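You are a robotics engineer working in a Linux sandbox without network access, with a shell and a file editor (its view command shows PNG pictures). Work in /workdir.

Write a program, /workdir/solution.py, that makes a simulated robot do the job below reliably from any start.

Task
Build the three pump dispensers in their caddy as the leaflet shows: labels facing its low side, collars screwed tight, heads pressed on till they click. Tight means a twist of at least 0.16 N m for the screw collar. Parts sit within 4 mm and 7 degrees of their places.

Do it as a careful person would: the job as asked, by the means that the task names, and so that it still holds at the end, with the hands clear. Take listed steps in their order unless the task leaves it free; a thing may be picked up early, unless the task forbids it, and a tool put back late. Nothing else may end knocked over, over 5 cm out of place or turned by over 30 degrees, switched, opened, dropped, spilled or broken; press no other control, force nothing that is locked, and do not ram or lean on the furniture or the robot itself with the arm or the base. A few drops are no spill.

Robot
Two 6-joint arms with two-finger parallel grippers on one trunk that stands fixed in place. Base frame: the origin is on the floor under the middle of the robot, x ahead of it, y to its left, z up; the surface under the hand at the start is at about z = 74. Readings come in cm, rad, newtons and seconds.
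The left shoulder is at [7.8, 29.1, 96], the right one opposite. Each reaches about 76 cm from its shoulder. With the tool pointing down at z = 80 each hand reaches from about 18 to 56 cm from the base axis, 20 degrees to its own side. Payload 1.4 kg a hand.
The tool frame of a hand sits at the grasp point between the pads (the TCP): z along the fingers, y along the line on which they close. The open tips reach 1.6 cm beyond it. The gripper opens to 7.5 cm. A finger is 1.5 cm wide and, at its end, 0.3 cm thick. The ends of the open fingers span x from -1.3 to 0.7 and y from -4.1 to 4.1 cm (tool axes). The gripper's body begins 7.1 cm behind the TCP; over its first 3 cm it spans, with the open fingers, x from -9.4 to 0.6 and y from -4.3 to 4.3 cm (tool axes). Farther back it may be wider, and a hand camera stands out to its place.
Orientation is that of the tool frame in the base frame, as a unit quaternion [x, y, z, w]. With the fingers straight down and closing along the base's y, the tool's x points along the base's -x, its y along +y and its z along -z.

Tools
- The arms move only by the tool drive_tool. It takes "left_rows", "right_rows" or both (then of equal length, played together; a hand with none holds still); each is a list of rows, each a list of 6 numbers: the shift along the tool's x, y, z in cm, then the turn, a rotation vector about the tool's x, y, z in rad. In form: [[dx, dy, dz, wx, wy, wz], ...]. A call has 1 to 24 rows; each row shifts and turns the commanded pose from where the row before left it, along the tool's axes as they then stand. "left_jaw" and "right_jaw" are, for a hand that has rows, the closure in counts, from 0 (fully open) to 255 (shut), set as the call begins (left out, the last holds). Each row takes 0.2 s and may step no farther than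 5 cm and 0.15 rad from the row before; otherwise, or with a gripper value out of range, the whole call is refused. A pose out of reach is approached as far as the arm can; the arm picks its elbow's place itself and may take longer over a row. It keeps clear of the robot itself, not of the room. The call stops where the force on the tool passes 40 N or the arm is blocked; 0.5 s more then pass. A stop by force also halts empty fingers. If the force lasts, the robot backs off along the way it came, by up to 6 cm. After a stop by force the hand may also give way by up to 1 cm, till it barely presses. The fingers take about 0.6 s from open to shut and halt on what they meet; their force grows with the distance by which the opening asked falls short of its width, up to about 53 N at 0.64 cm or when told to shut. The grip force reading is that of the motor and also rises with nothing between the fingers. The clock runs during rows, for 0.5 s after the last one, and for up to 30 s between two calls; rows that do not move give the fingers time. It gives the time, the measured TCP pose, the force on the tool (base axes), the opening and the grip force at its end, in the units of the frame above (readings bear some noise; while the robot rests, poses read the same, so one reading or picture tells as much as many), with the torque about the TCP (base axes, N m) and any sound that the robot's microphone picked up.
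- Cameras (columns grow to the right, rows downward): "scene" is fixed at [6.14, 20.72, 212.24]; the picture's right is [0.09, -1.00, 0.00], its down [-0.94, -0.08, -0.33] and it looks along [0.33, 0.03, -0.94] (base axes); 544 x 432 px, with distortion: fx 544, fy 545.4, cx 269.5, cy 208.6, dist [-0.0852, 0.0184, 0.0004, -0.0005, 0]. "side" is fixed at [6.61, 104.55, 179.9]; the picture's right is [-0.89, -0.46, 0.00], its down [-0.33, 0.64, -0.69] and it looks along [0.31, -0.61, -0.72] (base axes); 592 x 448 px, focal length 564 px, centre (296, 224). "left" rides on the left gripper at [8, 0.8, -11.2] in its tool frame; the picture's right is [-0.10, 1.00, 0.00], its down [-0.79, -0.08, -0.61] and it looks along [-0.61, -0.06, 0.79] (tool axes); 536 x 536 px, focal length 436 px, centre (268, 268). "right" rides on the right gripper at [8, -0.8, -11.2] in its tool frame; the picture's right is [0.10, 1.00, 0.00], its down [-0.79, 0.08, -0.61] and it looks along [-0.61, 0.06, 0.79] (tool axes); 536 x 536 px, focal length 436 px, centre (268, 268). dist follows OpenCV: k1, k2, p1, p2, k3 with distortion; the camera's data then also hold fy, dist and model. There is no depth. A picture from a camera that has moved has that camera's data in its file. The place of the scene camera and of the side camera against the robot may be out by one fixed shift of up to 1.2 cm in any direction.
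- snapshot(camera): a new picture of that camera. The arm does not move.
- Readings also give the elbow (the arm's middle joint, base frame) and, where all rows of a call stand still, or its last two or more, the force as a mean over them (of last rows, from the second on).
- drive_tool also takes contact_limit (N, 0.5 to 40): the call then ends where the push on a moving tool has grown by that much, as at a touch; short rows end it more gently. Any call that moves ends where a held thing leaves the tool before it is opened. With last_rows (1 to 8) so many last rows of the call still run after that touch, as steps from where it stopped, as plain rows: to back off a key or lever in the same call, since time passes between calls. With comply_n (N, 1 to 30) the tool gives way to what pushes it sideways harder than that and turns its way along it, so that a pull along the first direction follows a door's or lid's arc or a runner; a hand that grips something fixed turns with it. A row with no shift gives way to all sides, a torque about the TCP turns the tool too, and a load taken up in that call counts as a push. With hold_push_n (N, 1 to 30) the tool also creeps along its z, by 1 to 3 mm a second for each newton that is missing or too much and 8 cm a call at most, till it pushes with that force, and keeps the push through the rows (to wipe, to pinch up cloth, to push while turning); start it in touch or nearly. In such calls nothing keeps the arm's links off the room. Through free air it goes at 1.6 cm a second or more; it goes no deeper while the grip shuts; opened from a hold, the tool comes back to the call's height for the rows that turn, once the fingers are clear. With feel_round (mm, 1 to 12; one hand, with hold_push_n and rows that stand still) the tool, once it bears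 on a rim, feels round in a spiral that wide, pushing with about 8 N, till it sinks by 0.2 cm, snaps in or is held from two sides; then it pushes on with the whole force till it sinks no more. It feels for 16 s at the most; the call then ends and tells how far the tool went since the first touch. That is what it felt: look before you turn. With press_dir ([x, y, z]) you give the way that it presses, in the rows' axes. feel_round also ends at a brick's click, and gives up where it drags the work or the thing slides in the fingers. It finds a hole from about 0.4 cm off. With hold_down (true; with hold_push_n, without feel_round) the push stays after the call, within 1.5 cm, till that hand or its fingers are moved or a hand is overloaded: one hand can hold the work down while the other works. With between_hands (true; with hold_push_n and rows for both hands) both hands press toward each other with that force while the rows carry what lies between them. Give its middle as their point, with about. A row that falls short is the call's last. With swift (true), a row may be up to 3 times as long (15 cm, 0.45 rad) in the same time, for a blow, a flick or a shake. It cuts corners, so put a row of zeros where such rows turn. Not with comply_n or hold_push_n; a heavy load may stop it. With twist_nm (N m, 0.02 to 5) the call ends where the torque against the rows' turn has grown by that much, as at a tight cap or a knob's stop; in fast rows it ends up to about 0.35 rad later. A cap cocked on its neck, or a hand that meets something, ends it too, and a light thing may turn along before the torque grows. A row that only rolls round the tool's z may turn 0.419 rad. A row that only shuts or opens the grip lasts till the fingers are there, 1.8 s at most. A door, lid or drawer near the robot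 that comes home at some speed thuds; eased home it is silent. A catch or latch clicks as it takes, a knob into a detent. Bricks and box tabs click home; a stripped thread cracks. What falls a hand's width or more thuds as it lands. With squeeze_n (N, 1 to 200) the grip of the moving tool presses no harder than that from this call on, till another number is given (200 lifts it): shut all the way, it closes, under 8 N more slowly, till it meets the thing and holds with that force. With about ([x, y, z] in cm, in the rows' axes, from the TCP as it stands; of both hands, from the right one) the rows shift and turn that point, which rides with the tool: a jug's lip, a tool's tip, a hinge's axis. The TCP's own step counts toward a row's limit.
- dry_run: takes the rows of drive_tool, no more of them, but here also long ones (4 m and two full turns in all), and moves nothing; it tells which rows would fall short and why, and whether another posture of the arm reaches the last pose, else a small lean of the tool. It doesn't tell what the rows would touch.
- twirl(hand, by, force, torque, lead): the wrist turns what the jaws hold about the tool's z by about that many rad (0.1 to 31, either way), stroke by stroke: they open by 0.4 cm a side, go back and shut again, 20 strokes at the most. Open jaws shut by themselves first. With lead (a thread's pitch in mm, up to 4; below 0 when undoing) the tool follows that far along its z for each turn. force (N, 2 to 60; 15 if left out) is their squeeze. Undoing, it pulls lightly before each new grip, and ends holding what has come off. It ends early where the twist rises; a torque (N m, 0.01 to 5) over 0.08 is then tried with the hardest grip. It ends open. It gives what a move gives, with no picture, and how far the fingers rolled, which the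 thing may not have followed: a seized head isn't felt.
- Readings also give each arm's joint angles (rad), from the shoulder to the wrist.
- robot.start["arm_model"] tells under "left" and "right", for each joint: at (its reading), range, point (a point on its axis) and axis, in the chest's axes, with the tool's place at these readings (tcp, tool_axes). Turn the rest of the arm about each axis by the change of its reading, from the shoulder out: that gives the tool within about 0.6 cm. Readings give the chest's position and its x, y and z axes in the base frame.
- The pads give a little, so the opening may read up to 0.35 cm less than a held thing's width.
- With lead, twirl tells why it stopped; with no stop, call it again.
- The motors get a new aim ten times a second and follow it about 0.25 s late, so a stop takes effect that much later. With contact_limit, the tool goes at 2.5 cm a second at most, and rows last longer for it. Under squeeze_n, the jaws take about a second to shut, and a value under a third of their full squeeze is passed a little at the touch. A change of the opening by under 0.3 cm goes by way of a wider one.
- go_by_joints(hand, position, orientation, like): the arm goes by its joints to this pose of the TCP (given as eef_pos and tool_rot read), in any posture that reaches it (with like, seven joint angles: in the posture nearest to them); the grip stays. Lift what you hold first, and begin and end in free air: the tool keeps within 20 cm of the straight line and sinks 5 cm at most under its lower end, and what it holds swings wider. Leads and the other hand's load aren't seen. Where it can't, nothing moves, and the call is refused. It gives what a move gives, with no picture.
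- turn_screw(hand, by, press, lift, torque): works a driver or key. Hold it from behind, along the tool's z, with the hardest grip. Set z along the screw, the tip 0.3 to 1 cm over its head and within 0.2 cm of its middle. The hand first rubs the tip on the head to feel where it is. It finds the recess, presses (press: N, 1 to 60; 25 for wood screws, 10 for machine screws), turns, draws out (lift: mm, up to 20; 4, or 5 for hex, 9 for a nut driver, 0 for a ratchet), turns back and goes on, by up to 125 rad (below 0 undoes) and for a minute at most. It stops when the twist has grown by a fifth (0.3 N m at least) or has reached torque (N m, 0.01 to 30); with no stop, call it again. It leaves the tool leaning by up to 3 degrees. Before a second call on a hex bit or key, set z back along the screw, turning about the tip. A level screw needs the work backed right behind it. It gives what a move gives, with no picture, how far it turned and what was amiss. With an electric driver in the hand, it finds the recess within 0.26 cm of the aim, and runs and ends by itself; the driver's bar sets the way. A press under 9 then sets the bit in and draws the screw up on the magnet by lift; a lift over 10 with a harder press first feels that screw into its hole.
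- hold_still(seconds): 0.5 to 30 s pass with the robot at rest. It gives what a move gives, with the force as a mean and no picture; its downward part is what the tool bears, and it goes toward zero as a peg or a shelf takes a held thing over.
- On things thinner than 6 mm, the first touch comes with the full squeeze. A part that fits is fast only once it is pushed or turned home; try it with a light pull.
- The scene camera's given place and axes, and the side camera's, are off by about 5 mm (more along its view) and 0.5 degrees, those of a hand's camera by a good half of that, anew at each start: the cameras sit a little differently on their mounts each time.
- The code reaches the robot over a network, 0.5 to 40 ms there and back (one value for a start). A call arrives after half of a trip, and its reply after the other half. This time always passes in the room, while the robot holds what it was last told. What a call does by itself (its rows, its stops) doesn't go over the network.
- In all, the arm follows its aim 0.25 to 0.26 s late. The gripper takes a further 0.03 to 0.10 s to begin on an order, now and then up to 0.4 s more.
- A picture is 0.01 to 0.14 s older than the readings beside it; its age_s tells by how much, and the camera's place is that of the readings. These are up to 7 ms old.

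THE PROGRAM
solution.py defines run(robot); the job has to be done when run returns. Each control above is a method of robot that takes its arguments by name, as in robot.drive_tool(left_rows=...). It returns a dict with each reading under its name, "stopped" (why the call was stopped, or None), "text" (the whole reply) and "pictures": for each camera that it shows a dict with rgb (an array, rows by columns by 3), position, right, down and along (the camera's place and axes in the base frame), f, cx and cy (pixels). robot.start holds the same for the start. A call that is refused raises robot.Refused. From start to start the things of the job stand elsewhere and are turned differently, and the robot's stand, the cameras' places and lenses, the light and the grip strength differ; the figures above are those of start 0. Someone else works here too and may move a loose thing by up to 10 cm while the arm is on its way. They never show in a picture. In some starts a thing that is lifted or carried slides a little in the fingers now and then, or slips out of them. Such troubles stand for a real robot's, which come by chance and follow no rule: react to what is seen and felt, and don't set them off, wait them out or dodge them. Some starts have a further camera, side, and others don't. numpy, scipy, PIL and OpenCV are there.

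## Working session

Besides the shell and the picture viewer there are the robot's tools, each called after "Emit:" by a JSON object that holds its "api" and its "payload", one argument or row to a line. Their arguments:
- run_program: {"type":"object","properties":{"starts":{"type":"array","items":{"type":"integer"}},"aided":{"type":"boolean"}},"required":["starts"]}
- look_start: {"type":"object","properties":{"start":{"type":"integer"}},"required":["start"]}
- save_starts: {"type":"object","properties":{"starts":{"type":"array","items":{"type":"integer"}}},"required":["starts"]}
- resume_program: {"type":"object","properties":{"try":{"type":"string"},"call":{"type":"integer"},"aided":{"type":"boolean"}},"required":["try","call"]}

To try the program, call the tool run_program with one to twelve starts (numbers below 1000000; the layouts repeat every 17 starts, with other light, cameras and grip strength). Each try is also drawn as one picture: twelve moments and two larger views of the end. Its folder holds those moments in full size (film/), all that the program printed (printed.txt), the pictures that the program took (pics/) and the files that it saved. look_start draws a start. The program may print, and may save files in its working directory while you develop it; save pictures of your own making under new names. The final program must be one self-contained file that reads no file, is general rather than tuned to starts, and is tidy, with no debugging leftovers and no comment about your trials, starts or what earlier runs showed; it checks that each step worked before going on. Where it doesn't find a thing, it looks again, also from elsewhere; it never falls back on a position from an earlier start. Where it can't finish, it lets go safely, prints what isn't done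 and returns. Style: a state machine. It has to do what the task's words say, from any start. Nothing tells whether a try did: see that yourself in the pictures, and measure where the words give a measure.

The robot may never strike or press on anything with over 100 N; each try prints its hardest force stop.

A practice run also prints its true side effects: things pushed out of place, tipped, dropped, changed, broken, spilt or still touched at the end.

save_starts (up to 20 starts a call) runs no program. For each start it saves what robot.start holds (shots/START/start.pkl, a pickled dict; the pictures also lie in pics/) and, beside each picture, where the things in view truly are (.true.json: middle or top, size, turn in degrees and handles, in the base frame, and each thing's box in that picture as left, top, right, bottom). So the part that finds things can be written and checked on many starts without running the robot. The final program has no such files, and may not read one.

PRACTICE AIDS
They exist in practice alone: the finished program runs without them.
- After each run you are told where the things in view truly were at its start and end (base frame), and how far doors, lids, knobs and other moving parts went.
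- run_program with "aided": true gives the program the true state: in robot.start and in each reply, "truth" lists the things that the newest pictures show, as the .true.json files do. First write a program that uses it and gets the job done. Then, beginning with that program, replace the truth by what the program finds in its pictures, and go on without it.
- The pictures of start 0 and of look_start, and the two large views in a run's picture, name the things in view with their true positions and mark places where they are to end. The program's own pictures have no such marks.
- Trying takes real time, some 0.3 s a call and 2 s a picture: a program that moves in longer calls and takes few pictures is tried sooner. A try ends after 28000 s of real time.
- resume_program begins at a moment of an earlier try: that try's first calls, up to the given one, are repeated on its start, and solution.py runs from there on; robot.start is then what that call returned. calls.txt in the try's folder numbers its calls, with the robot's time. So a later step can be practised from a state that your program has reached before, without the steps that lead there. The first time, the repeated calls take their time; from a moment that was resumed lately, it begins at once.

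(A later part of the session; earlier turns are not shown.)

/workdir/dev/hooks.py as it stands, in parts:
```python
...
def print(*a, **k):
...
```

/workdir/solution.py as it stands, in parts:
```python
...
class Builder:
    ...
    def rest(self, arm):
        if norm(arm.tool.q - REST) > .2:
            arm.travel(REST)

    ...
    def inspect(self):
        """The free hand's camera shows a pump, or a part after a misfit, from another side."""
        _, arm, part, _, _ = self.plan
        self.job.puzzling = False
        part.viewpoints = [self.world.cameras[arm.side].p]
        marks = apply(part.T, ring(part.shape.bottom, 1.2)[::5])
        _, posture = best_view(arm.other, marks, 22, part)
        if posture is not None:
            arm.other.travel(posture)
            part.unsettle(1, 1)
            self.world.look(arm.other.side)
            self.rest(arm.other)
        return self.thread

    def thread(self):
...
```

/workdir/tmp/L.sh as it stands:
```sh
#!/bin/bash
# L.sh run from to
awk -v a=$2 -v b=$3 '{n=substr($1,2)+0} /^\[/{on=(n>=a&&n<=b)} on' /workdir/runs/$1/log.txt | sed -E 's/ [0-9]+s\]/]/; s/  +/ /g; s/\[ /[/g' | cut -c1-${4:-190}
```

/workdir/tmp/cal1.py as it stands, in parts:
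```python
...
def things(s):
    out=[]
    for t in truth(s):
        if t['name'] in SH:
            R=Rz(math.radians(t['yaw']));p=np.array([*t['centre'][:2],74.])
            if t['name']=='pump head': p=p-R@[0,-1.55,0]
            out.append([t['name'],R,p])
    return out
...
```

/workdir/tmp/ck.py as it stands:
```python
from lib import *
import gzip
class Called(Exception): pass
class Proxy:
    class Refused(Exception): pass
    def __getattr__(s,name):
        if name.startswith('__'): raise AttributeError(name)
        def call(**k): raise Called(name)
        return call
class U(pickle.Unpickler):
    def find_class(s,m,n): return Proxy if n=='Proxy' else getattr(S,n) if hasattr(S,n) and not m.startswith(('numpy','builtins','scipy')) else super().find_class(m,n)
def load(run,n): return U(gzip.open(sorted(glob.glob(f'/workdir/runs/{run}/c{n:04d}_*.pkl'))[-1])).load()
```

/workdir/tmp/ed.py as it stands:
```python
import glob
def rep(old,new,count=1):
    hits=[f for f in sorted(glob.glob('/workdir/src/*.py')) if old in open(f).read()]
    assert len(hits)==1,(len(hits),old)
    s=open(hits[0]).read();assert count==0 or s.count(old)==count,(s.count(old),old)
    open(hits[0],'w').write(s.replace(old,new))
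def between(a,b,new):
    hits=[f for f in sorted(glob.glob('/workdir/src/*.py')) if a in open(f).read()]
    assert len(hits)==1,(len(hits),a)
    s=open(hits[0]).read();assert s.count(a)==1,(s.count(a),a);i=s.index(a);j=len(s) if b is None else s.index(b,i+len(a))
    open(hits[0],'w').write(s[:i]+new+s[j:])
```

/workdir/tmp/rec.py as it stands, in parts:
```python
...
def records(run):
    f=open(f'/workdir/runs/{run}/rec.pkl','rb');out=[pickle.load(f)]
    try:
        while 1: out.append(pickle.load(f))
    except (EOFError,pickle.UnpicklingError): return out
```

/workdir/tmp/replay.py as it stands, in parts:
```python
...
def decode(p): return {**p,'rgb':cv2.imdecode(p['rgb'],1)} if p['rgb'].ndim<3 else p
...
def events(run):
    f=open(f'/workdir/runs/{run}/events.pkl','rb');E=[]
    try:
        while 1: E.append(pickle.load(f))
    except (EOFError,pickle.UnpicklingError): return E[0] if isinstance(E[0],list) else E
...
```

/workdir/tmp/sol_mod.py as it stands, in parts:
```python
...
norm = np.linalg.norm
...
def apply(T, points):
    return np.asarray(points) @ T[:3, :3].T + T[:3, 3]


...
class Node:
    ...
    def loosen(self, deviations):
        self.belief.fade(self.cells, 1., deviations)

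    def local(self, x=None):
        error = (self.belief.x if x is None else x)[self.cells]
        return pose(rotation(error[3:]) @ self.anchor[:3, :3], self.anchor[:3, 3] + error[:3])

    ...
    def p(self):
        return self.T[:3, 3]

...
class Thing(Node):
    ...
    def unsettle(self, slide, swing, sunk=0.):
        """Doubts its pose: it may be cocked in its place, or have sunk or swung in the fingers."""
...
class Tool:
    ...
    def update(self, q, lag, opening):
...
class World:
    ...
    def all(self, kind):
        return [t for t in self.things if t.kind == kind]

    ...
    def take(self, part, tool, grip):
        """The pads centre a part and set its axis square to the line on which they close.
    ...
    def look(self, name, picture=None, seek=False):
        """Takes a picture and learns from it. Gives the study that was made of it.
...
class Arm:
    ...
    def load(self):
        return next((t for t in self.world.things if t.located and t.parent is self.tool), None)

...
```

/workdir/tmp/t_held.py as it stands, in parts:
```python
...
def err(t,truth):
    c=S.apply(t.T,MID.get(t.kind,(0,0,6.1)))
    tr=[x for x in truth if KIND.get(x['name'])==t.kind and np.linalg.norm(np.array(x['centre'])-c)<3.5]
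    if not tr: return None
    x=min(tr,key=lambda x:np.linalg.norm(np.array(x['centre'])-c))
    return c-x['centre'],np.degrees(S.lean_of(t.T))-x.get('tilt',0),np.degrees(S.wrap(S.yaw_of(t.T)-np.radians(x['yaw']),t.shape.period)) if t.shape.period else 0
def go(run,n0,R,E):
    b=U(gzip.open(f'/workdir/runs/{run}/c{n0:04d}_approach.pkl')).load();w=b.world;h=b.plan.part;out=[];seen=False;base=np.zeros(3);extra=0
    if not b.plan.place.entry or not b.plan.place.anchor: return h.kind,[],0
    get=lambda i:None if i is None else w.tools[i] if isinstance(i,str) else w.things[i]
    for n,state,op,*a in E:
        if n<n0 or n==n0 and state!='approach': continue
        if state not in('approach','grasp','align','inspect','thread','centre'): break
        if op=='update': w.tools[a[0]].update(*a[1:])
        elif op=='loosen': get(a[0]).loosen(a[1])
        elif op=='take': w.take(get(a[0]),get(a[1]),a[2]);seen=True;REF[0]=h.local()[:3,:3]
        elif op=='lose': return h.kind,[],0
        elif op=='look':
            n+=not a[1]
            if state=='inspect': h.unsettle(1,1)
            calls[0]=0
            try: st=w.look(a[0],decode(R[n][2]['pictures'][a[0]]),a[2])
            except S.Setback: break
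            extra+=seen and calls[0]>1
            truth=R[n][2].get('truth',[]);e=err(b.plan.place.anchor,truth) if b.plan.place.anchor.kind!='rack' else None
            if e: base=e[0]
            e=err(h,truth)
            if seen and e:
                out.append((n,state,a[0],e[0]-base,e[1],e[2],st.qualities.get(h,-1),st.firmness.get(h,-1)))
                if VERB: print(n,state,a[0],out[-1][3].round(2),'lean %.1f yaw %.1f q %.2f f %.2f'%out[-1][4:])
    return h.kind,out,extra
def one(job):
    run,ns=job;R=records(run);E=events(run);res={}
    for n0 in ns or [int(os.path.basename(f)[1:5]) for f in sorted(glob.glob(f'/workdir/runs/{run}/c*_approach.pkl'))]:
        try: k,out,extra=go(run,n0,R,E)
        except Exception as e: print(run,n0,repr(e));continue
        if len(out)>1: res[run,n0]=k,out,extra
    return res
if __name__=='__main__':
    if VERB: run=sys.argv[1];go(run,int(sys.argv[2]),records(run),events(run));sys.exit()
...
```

View /workdir/runs/028_start116/film.png

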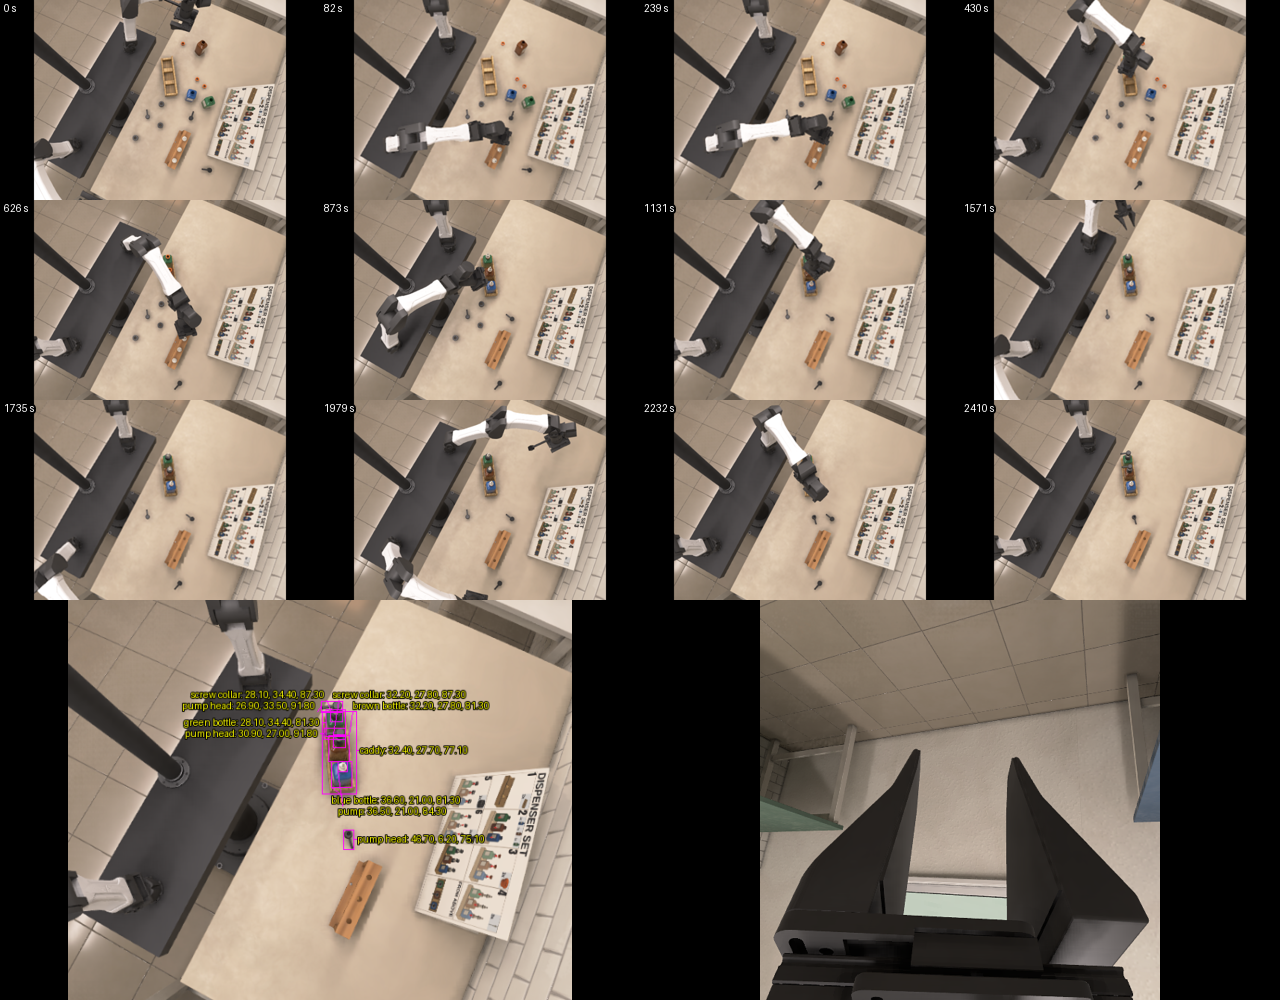

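```bash
cd /workdir; for x in "115 254 262" "116 396 404" "119 474 482" "113 692 701"; do set -- $x; bash tmp/L.sh 028_start$1 $2 $3 150 | grep -v "END\|look\|Trace\|File\|~\|self\.\|raise\|^$"; echo; done
```

```text
[259] settle 5 calls err 3.30 [0.01 -0.12 -0.45]
[260] jaws (0, 45) 2.15 42.0
[260] PRINT pump of the green bottle: the fingers did not close on the pump
[260] pump true [51. 41. 82.4] yaw -54.0 tilt 0 err [-0.06 -0.51 -0.01] dyaw 0.0 lean 0.1
[260] == recover pump of the green bottle 
[262] jaws (3.09,) 3.12 0.1

[401] settle 5 calls err 2.18 [-0.05 -0.01 -0.29]
[402] jaws (0, 45) 2.17 41.2
[402] PRINT pump of the green bottle: the fingers did not close on the pump
[402] pump true [55. -2. 82.4] yaw -101.0 tilt 0 err [0.21 0.07 0. ] dyaw -0.0 lean 0.2
[402] == recover pump of the green bottle 
[404] jaws (3.09,) 3.12 0.1

[474] pump true [60.6 -23.2 74.9] yaw 58.0 tilt 85 err [0.02 -0.09 0.01] dyaw 0.0 lean 85.4 Q0.90/1.86 
[479] settle 4 calls err 0.78 [-0.08 0.04 -0.01]
[480] jaws (0, 45) 2.21 42.1
[480] PRINT pump of the blue bottle: the fingers did not close on the pump
[480] pump true [60.6 -23.1 74.9] yaw 59.0 tilt 85 err [0.02 -0.19 0.01] dyaw -0.0 lean 85.4
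[480] == recover pump of the blue bottle 
[482] jaws (3.09,) 3.06 0.0

[692] head true [40.7 53.4 75.1] yaw 119.0 tilt 0 err [1.28 0.58 -0. ] dyaw 0.4 lean 0.0 Q0.77/0.81 
[698] settle 5 calls err 1.17 [-0.12 -0.02 -0.11]
[699] jaws (0, 45) 0.62 56.1
[699] PRINT head of the brown bottle: the fingers did not close on the head
[699] head true [39.3 51.9 75.1] yaw 170.0 tilt 0 err [2.68 2.08 -0. ] dyaw -50.6 lean 0.0
[699] == recover head of the brown bottle 
[701] jaws (4.0,) 3.98 0.1
```

```bash
cd /workdir; for x in "112 290 301" "114 278 289" "119 357 366" "119 380 387" "119 208 217"; do set -- $x; bash tmp/L.sh 028_start$1 $2 $3 140 | grep -v "END\|look\|Trace\|File\|~\|self\.\|raise\|^$" | tail -11; echo; done
```

```text
[292] pump true [35.4 35.7 96.3] yaw -50.0 tilt 1 err [-0.19 -0.45 0.15] dyaw -0.0 lean 4.5 Q0.80/2.14 inhand [-0.15 -0.08 -0.22] [4.2 2.2 -
[292] brown true [35.5 35.8 81.3] yaw 92.0 tilt 0 err [-0.16 -0.04 0.01] dyaw -0.8 lean 0.4
[295] == thread pump of the brown bottle 
[299] settle 4 calls err 2.18 [0.19 0.05 0.16]
[300] st F [-0.6, 0.8, 6.8] M [0.02, -0.05, 0.0] lag [11 11 46 70 9 18] open 1.38 off 4.38 11.62 
[301] pump true [38.7 36.7 95.6] yaw -47.0 tilt 11 err [-0.12 -0.13 -0.02] dyaw 0.0 lean 10.1 Q0.91/1.85 inhand [-0.01 -0.01 -0.01] [-0.2 1.
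[301] brown true [37.7 36.1 81.9] yaw 91.0 tilt 20 err [-2.35 -0.34 -0.59] dyaw 0.1 lean 0.4
[301] PRINT pump of the brown bottle: it missed its way in
[301] pump true [38.7 36.7 95.6] yaw -47.0 tilt 11 err [-0.12 -0.13 -0.02] dyaw 0.0 lean 10.1
[301] == recover pump of the brown bottle 

[281] == inspect pump of the brown bottle 
[284] pump true [49.2 22.9 96.4] yaw 21.0 tilt 0 err [-0.14 1.11 0.11] dyaw 0.0 lean 0.8 Q0.76/1.97 inhand [-0.1 -0.02 -0.12] [0.4 1. -0.4]
[284] brown true [49.1 22.7 81.3] yaw -69.0 tilt 0 err [-0.1 1.27 0.02] dyaw 0.4 lean 0.1
[286] == thread pump of the brown bottle 
[287] settle 1 calls err 1.01 [0. -0. 0.21]
[288] st F [-0.1, -0.1, 1.1] M [0.04, 0.02, -0.01] lag [4 0 22 -27 -9 -1] open 1.36 off 0.97 9.83 
[289] pump true [49.4 23.6 94. ] yaw 22.0 tilt 3 err [-0.15 1.13 0.04] dyaw 0.0 lean 2.5 Q0.91/1.97 inhand [-0.02 -0.01 -0.07] [-0.4 0.5 -0.
[289] brown true [49.4 23.1 81.4] yaw -69.0 tilt 2 err [-0.41 0.86 -0.08] dyaw 0.4 lean 0.1
[289] PRINT pump of the brown bottle: it missed its way in
[289] pump true [49.4 23.6 94. ] yaw 22.0 tilt 3 err [-0.15 1.13 0.04] dyaw 0.0 lean 2.5
[289] == recover pump of the brown bottle 

[358] pump true [47.9 42.1 97. ] yaw -18.0 tilt 1 err [0.14 -0.3 -0.14] dyaw -0.0 lean 1.0 Q0.59/0.67 inhand [0.22 -0. 0.16] [0.1 1.9 -0.2]
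[358] green true [47.2 41.9 81.3] yaw 104.0 tilt 0 err [0.16 -0.16 -0. ] dyaw 0.1 lean 0.1
[360] == thread pump of the green bottle 
[364] settle 4 calls err 0.79 [-0. -0.04 -0.1 ]
[365] st F [0.2, -0.1, 4.4] M [-0.08, 0.14, 0.02] lag [-10 -2 33 -27 -16 -10] open 1.38 off 1.73 11.11 
[366] pump true [48.5 42.2 95.6] yaw -18.0 tilt 4 err [0.09 -0.22 -0.17] dyaw -0.0 lean 3.6 Q0.93/1.87 inhand [0.12 -0. 0.07] [-0.1 1.8 -0.1
[366] green true [47.5 42.1 81.5] yaw 101.0 tilt 4 err [-0.16 -0.33 -0.2 ] dyaw 3.1 lean 0.1
[366] PRINT pump of the green bottle: it missed its way in
[366] pump true [48.5 42.2 95.6] yaw -18.0 tilt 4 err [0.09 -0.22 -0.17] dyaw -0.0 lean 3.6
[366] == recover pump of the green bottle 

[380] pump true [47.7 42. 97.1] yaw -89.0 tilt 2 err [0.09 -0.11 0.02] dyaw 0.0 lean 1.5 Q0.77/0.96 inhand [0.09 0. -0. ] [-0.2 2.2 -0.2]
[380] green true [47.2 42. 81.3] yaw 101.0 tilt 0 err [0.07 -0.22 -0. ] dyaw 1.2 lean 0.0
[383] == thread pump of the green bottle 
[385] settle 2 calls err 1.09 [0.02 -0.03 -0.11]
[386] st F [0.7, -0.7, 0.2] M [-0.03, -0.01, -0.03] lag [-4 11 14 -24 -8 -15] open 1.38 off 0.76 10.37 
[387] pump true [47.6 41.9 94.6] yaw -89.0 tilt 3 err [-0.01 -0.16 -0.09] dyaw -0.0 lean 2.7 Q0.90/1.90 inhand [0.11 0. 0.02] [-0.2 2.1 -0.2
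[387] green true [47.2 42. 81.4] yaw 101.0 tilt 2 err [0.14 -0.2 -0.1 ] dyaw 1.1 lean 0.0
[387] PRINT pump of the green bottle: it missed its way in
[387] pump true [47.6 41.9 94.6] yaw -89.0 tilt 3 err [-0.01 -0.16 -0.09] dyaw -0.0 lean 2.7
[387] == recover pump of the green bottle 

[209] == thread blue bottle 
[213] settle 4 calls err 1.07 [0.04 -0.09 0.1 ]
[214] st F [1.5, -0.5, 9.9] M [0.04, 0.38, -0.05] lag [-14 59 -15 -19 -16 26] open 2.32 off 0.60 2.67 
[215] blue true [49.6 26.6 84. ] yaw 101.0 tilt 2 err [0.15 -0.27 -0.01] dyaw -0.0 lean 1.5 Q0.95/0.66 inhand [0.18 0.03 0. ] [-0.2 0.8 -0.1
[215] caddy true [48.7 34.2 77.1] yaw -79.0 tilt 0 err [0.1 -0.22 0. ] dyaw 0.0 lean 0.0
[216] st F [0.2, 0.1, 14.3] M [0.07, 0.52, -0.01] lag [-8 73 2 -35 -6 25] open 2.35 off 0.38 2.47 
[217] blue true [49.8 26.6 83.9] yaw 99.0 tilt 4 err [0.02 -0.28 0.03] dyaw 2.2 lean 3.8 Q0.96/0.58 inhand [1.05 0.1 -0.3 ] [-0.6 5.3 -0. ]
[217] caddy true [48.7 34.2 77.1] yaw -79.0 tilt 0 err [0.1 -0.24 0. ] dyaw -0.0 lean 0.0
[217] PRINT blue bottle: it missed its way in
[217] blue true [49.8 26.6 83.9] yaw 99.0 tilt 4 err [0.02 -0.28 0.03] dyaw 2.2 lean 3.8
[217] == recover blue bottle 
```

```bash
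cd /workdir/tmp; export OMP_NUM_THREADS=1 OPENBLAS_NUM_THREADS=1; for x in "112 301" "114 289" "119 366"; do set -- $x; n=$(ls ../runs/028_start$1/c*_approach.pkl | sed 's/.*c0*\([0-9]*\)_app.*/\1/' | awk -v m=$2 '$1<m' | tail -1); echo == $1 $n; V=1 python t_held.py 028_start$1 $n; done
```

```text
== 112 267
       q 0.95 f 0.96 [ 0.82 -0.    1.98] [ 0.   0.  -0.2]
281 grasp left [0.15 0.   0.02] lean 0.8 yaw 0.0 q 0.95 f 0.96
       q 0.95 f 0.96 [ 0.82 -0.    1.98] [ 0.   0.1 -0.2]
284 align left [ 0.11 -0.02 -0.1 ] lean 0.1 yaw 0.0 q 0.95 f 0.96
       q 0.92 f 0.89 [ 0.82 -0.    1.98] [ 0.   0.1 -0.1]
286 align left [ 0.12  0.   -0.09] lean -0.2 yaw 0.0 q 0.92 f 0.89
       q 0.86 f 0.89 [ 0.82 -0.    1.98] [ 0.   0.1 -0.1]
288 align left [ 0.11 -0.03 -0.04] lean -0.3 yaw 0.0 q 0.86 f 0.89
       q 0.81 f 0.39 [ 0.82 -0.01  2.  ] [ 0.7  0.5 -0.1]
       q 0.81 f 0.39 [ 0.81 -0.01  2.01] [ 0.6  0.5 -0.1]
       q 0.81 f 0.39 [ 0.82 -0.02  2.  ] [ 1.   0.7 -0.1]
       q 0.58 f 0.17 [ 1.22 -0.01  2.62] [ 0.3  0.4 -0.1]
       q 0.80 f 0.64 [ 0.69 -0.08  1.78] [ 4.2  2.2 -0.1]
292 inspect right [-0.02 -0.41  0.15] lean 3.5 yaw 0.0 q 0.80 f 0.64
       q -1.00 f 0.19 [ 0.69 -0.08  1.78] [ 4.2  2.2 -0.1]
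       q -1.00 f 0.35 [ 0.69 -0.08  1.78] [ 4.2  2.2 -0.1]
       q 0.91 f 0.92 [ 0.83 -0.01  1.99] [-0.2  1.1 -0.2]
301 thread left [2.23 0.2  0.57] lean -0.9 yaw 0.0 q 0.91 f 0.92
== 114 262
       q 0.84 f 0.70 [ 0.97 -0.01  1.69] [ 0.   0.  -0.5]
274 grasp left [ 0.19 -0.13  0.23] lean 1.1 yaw 0.0 q 0.84 f 0.70
       q 0.88 f 0.90 [ 0.97 -0.01  1.68] [ 0.   0.1 -0.4]
277 align left [-0.06 -0.04 -0.14] lean -0.3 yaw 0.0 q 0.88 f 0.90
       q 0.91 f 0.88 [ 0.97 -0.01  1.67] [ 0.   0.1 -0.4]
279 align left [-0.02 -0.09 -0.03] lean -0.5 yaw 0.0 q 0.91 f 0.88
       q 0.88 f 0.75 [ 0.98 -0.01  1.67] [ 0.   0.  -0.4]
281 align left [-0.02 -0.07 -0.01] lean 0.1 yaw 0.0 q 0.88 f 0.75
       q 0.76 f 0.75 [ 0.89 -0.02  1.61] [ 0.4  1.  -0.4]
284 inspect right [-0.04 -0.16  0.09] lean 0.8 yaw 0.0 q 0.76 f 0.75
       q 0.91 f 0.92 [ 0.97 -0.01  1.66] [-0.4  0.5 -0.4]
289 thread left [0.26 0.28 0.13] lean -0.5 yaw 0.0 q 0.91 f 0.92
== 119 332
       q 0.91 f 0.91 [ 0.65 -0.    1.74] [ 0.   0.  -0.2]
346 grasp left [ 0.06 -0.13  0.08] lean -0.0 yaw 0.0 q 0.91 f 0.91
       q 0.88 f 0.90 [ 0.64 -0.    1.75] [ 0.   0.1 -0.2]
350 align left [-0.    0.07 -0.02] lean -1.9 yaw 0.0 q 0.88 f 0.90
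       q 0.90 f 0.91 [ 0.65 -0.    1.74] [ 0.   0.1 -0.2]
352 align left [0.08 0.   0.01] lean -1.4 yaw 0.0 q 0.90 f 0.91
       q 0.91 f 0.92 [ 0.65 -0.    1.74] [ 0.   0.1 -0.2]
354 align left [0.02 0.07 0.05] lean -0.4 yaw 0.0 q 0.91 f 0.92
       q 0.59 f 0.66 [ 0.81 -0.    1.87] [ 0.1  1.9 -0.2]
358 inspect right [-0.02 -0.14 -0.13] lean 0.0 yaw 0.0 q 0.59 f 0.66
       q 0.93 f 0.74 [ 0.7  -0.    1.77] [-0.1  1.8 -0.1]
366 thread left [0.24 0.12 0.03] lean -0.4 yaw 0.0 q 0.93 f 0.74
```

```bash
cd /workdir/tmp; export OMP_NUM_THREADS=1 OPENBLAS_NUM_THREADS=1; cat > t_insp.py <<'EOF'
from t_held import *
import copy
def go(run,n0,R,E):
    b=U(gzip.open(f'/workdir/runs/{run}/c{n0:04d}_approach.pkl')).load();w=b.world;h=b.plan.part
    if h.kind!='pump' or not b.plan.place.entry or not b.plan.place.anchor or b.plan.place.anchor.kind=='rack': return None
    get=lambda i:None if i is None else w.tools[i] if isinstance(i,str) else w.things[i]
    def score(n):
        truth=R[n][2].get('truth',[]);a=err(b.plan.place.anchor,truth);e=err(h,truth)
        if not a or not e: return None
        return (*(e[0]-a[0]),e[1],*S.apply(h.local(),S.PUMP_TIP*S.UP))
    for n,state,op,*a in E:
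        if n<n0 or n==n0 and state!='approach': continue
        if state not in('approach','grasp','align','inspect'): return None
        if op=='update': w.tools[a[0]].update(*a[1:])
        elif op=='loosen': get(a[0]).loosen(a[1])
        elif op=='take': w.take(get(a[0]),get(a[1]),a[2])
        elif op=='lose': return None
        elif op=='look':
            n+=not a[1];pic=decode(R[n][2]['pictures'][a[0]])
            if state=='inspect':
                o=[score(n)];h.unsettle(1,1);w.look(a[0],pic,a[2]);o.append(score(n));w.look(*own);o.append(score(n))
                return o if all(o) else None
            w.look(a[0],pic,a[2]);own=a[0],pic
def one(run):
    R=records(run);E=events(run);res={}
    for f in sorted(glob.glob(f'/workdir/runs/{run}/c*_approach.pkl')):
        n0=int(os.path.basename(f)[1:5])
        try: o=go(run,n0,R,E)
        except Exception as e: print(run,n0,repr(e));continue
        if o: res[run,n0]=np.array(o)
    return res
if __name__=='__main__':
    import multiprocessing as mp
    res={}
    with mp.Pool(2) as p:
        for r in p.imap_unordered(one,[os.path.basename(d) for d in sorted(glob.glob('/workdir/runs/02[578]_*'))]): res.update(r)
    pickle.dump(res,open('insp.pkl','wb'))
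    A=np.array(list(res.values()));print(len(A))
    for k in range(3): print('xy rms %.3f z %.3f lean %.2f'%(np.sqrt((A[:,k,:2]**2).sum(1).mean()),A[:,k,2].std(),np.sqrt((A[:,k,3]**2).mean())),'median xy %.3f'%np.median(np.linalg.norm(A[:,k,:2],axis=1)))
    for key,a in sorted(res.items()):
        d=np.linalg.norm(a[1:,4:]-a[0,4:],axis=1)
        if d.max()>.3: print(key[0][2:],key[1],'tip moved',d.round(2),'xy',np.linalg.norm(a[:,:2],axis=1).round(2),'lean',a[:,3].round(1))
EOF
time python t_insp.py
```

```text
111
xy rms 0.151 z 0.074 lean 0.62 median xy 0.118
xy rms 0.111 z 0.098 lean 0.62 median xy 0.070
xy rms 0.109 z 0.067 lean 0.41 median xy 0.074
5_start39 317 tip moved [0.46 0.14] xy [0.17 0.02 0.05] lean [-0.4  0.6 -0.1]
5_start42 776 tip moved [0.49 0.41] xy [0.25 0.04 0.06] lean [-1.4  0.7  0.4]
5_start47 294 tip moved [0.4  0.11] xy [0.21 0.08 0.06] lean [0.2 1.7 0.2]
5_start67 399 tip moved [0.68 0.73] xy [0.17 0.05 0.06] lean [-3.5 -0.7 -0.6]
5_start68 473 tip moved [0.   0.34] xy [0.13 0.1  0.22] lean [0.1 0.1 1.4]
5_start68 519 tip moved [0.33 0.33] xy [0.17 0.16 0.16] lean [-1.7  0.1  0.1]
7_start101 448 tip moved [0.37 0.11] xy [0.08 0.16 0.08] lean [-0.5  0.  -0.1]
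7_start102 351 tip moved [0.33 0.03] xy [0.08 0.08 0.1 ] lean [-0.4  1.1 -0.1]
7_start107 226 tip moved [0.71 0.67] xy [0.48 0.04 0.04] lean [-2.7 -0.  -0.1]
7_start108 404 tip moved [0.51 0.53] xy [0.21 0.05 0.05] lean [-1.6  0.1  0.3]
7_start110 225 tip moved [0.38 0.06] xy [0.16 0.09 0.15] lean [-0.4  0.2 -0.4]
8_start112 267 tip moved [0.89 0.02] xy [0.13 0.41 0.12] lean [-0.3  3.5 -0.1]
8_start115 316 tip moved [0.23 0.32] xy [0.03 0.08 0.07] lean [-0.7 -0.2  0. ]
8_start117 257 tip moved [0.34 0.08] xy [0.21 0.04 0.12] lean [-0.3  1.2 -0.1]
8_start119 332 tip moved [0.44 0.36] xy [0.12 0.14 0.18] lean [-0.1  0.   0.1]
8_start123 287 tip moved [0.38 0.14] xy [0.08 0.11 0.01] lean [0.2 1.7 0.5]
real	1m0.110s
user	1m52.580s
sys	0m2.060s
```

```bash
cd /workdir/tmp; cat > e34.py <<'EOF'
from ed import *
rep('''        """The free hand's camera shows a pump, or a part after a misfit, from another side."""
''','''        """The free hand's camera shows a pump, or a part after a misfit, from another side.

        The holding hand's own camera then checks what was made of that.
        """
''')
rep('''            self.world.look(arm.other.side)
            self.rest(arm.other)
''','''            self.world.look(arm.other.side)
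            self.rest(arm.other)
            self.world.look(arm.side)
''')
EOF
python e34.py; cd ..; cp -r src src_v29; cat src/p*.py > solution.py; python -m py_compile solution.py; rm -rf __pycache__; awk 'length>100' solution.py; sed -n 1,60p solution.py; grep -n -i "truth\|open(\|pickle\|debug\|trial\|start [0-9]\|print(" solution.py; wc solution.py
```

```text
"""Builds three pump dispensers in their caddy.

One filter keeps the poses of the parts, the cameras and the errors of both arms, and every
picture refines it by fitting the known outlines of the parts. A state machine fetches the parts
in the leaflet's order, lines each one up by sight, seats it by feel and checks the result.

Lengths are in cm, angles in rad, forces in N and torques in N m.
"""
import contextlib
import itertools
import math
from typing import NamedTuple

import cv2
import numpy as np
from scipy.spatial import ConvexHull
from scipy.spatial.transform import Rotation

# ---------------------------------------------------------------------------------- geometry

TABLE = 74.0
EYE = np.eye(3)
UP = EYE[2]
norm = np.linalg.norm


class Setback(Exception):
    """A step did not work as planned."""


class Slip(Setback):
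    """A part has left the hand that held it."""


class OutOfReach(Setback):
    """The arm can't take a pose."""


def ramp(x, zero, one):
    return np.clip((x - zero) / (one - zero), 0, 1)


def wrap(angle, period=2 * math.pi):
    return (angle + period / 2) % period - period / 2


def cross_matrix(v):
    return np.array([[0, -v[2], v[1]], [v[2], 0, -v[0]], [-v[1], v[0], 0]])


def rotation(vector):
    return cv2.Rodrigues(np.array(vector, float))[0]


def rotvec(R):
    return Rotation.from_matrix(R).as_rotvec()


def turn(axis, angle):
    """Rotation about the x, y or z axis (0, 1, 2), for one angle or an array of them."""
442:    trials = hues[::max(1, len(hues) // 80)]
443:    close = norm(trials[:, None] - hues, axis=2) < .03
2300:            print('%s: %s' % (self.job or 'start', setback))
3013:        print('Not done: %s.' % ', '.join(undone) if undone else 'All three dispensers are built.')
  3020  17600 142721 solution.py
```

```bash
cd /workdir; sed -i 's/trials = hues\[/samples = hues[/; s/norm(trials\[:, None\]/norm(samples[:, None]/' src/p3*.py; cat src/p*.py > solution.py; python -m py_compile solution.py; rm -rf __pycache__; sed -n 436,446p solution.py; cp solution.py final_v1.py; md5sum solution.py
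```

```text
def commonest_colour(pixels):
    """The colour that most of the brighter pixels share."""
    logs = np.log(pixels + 1.)
    logs = logs[logs.mean(1) > np.percentile(logs.mean(1), 80) - .6]
    hues = np.diff(logs, axis=1)
    samples = hues[::max(1, len(hues) // 80)]
    close = norm(samples[:, None] - hues, axis=2) < .03
    return np.exp(np.median(logs[close[close.sum(1).argmax()]], axis=0)) - 1


7a8f59773b1f4db1a68e7ef9ba32a7f9  solution.py
```

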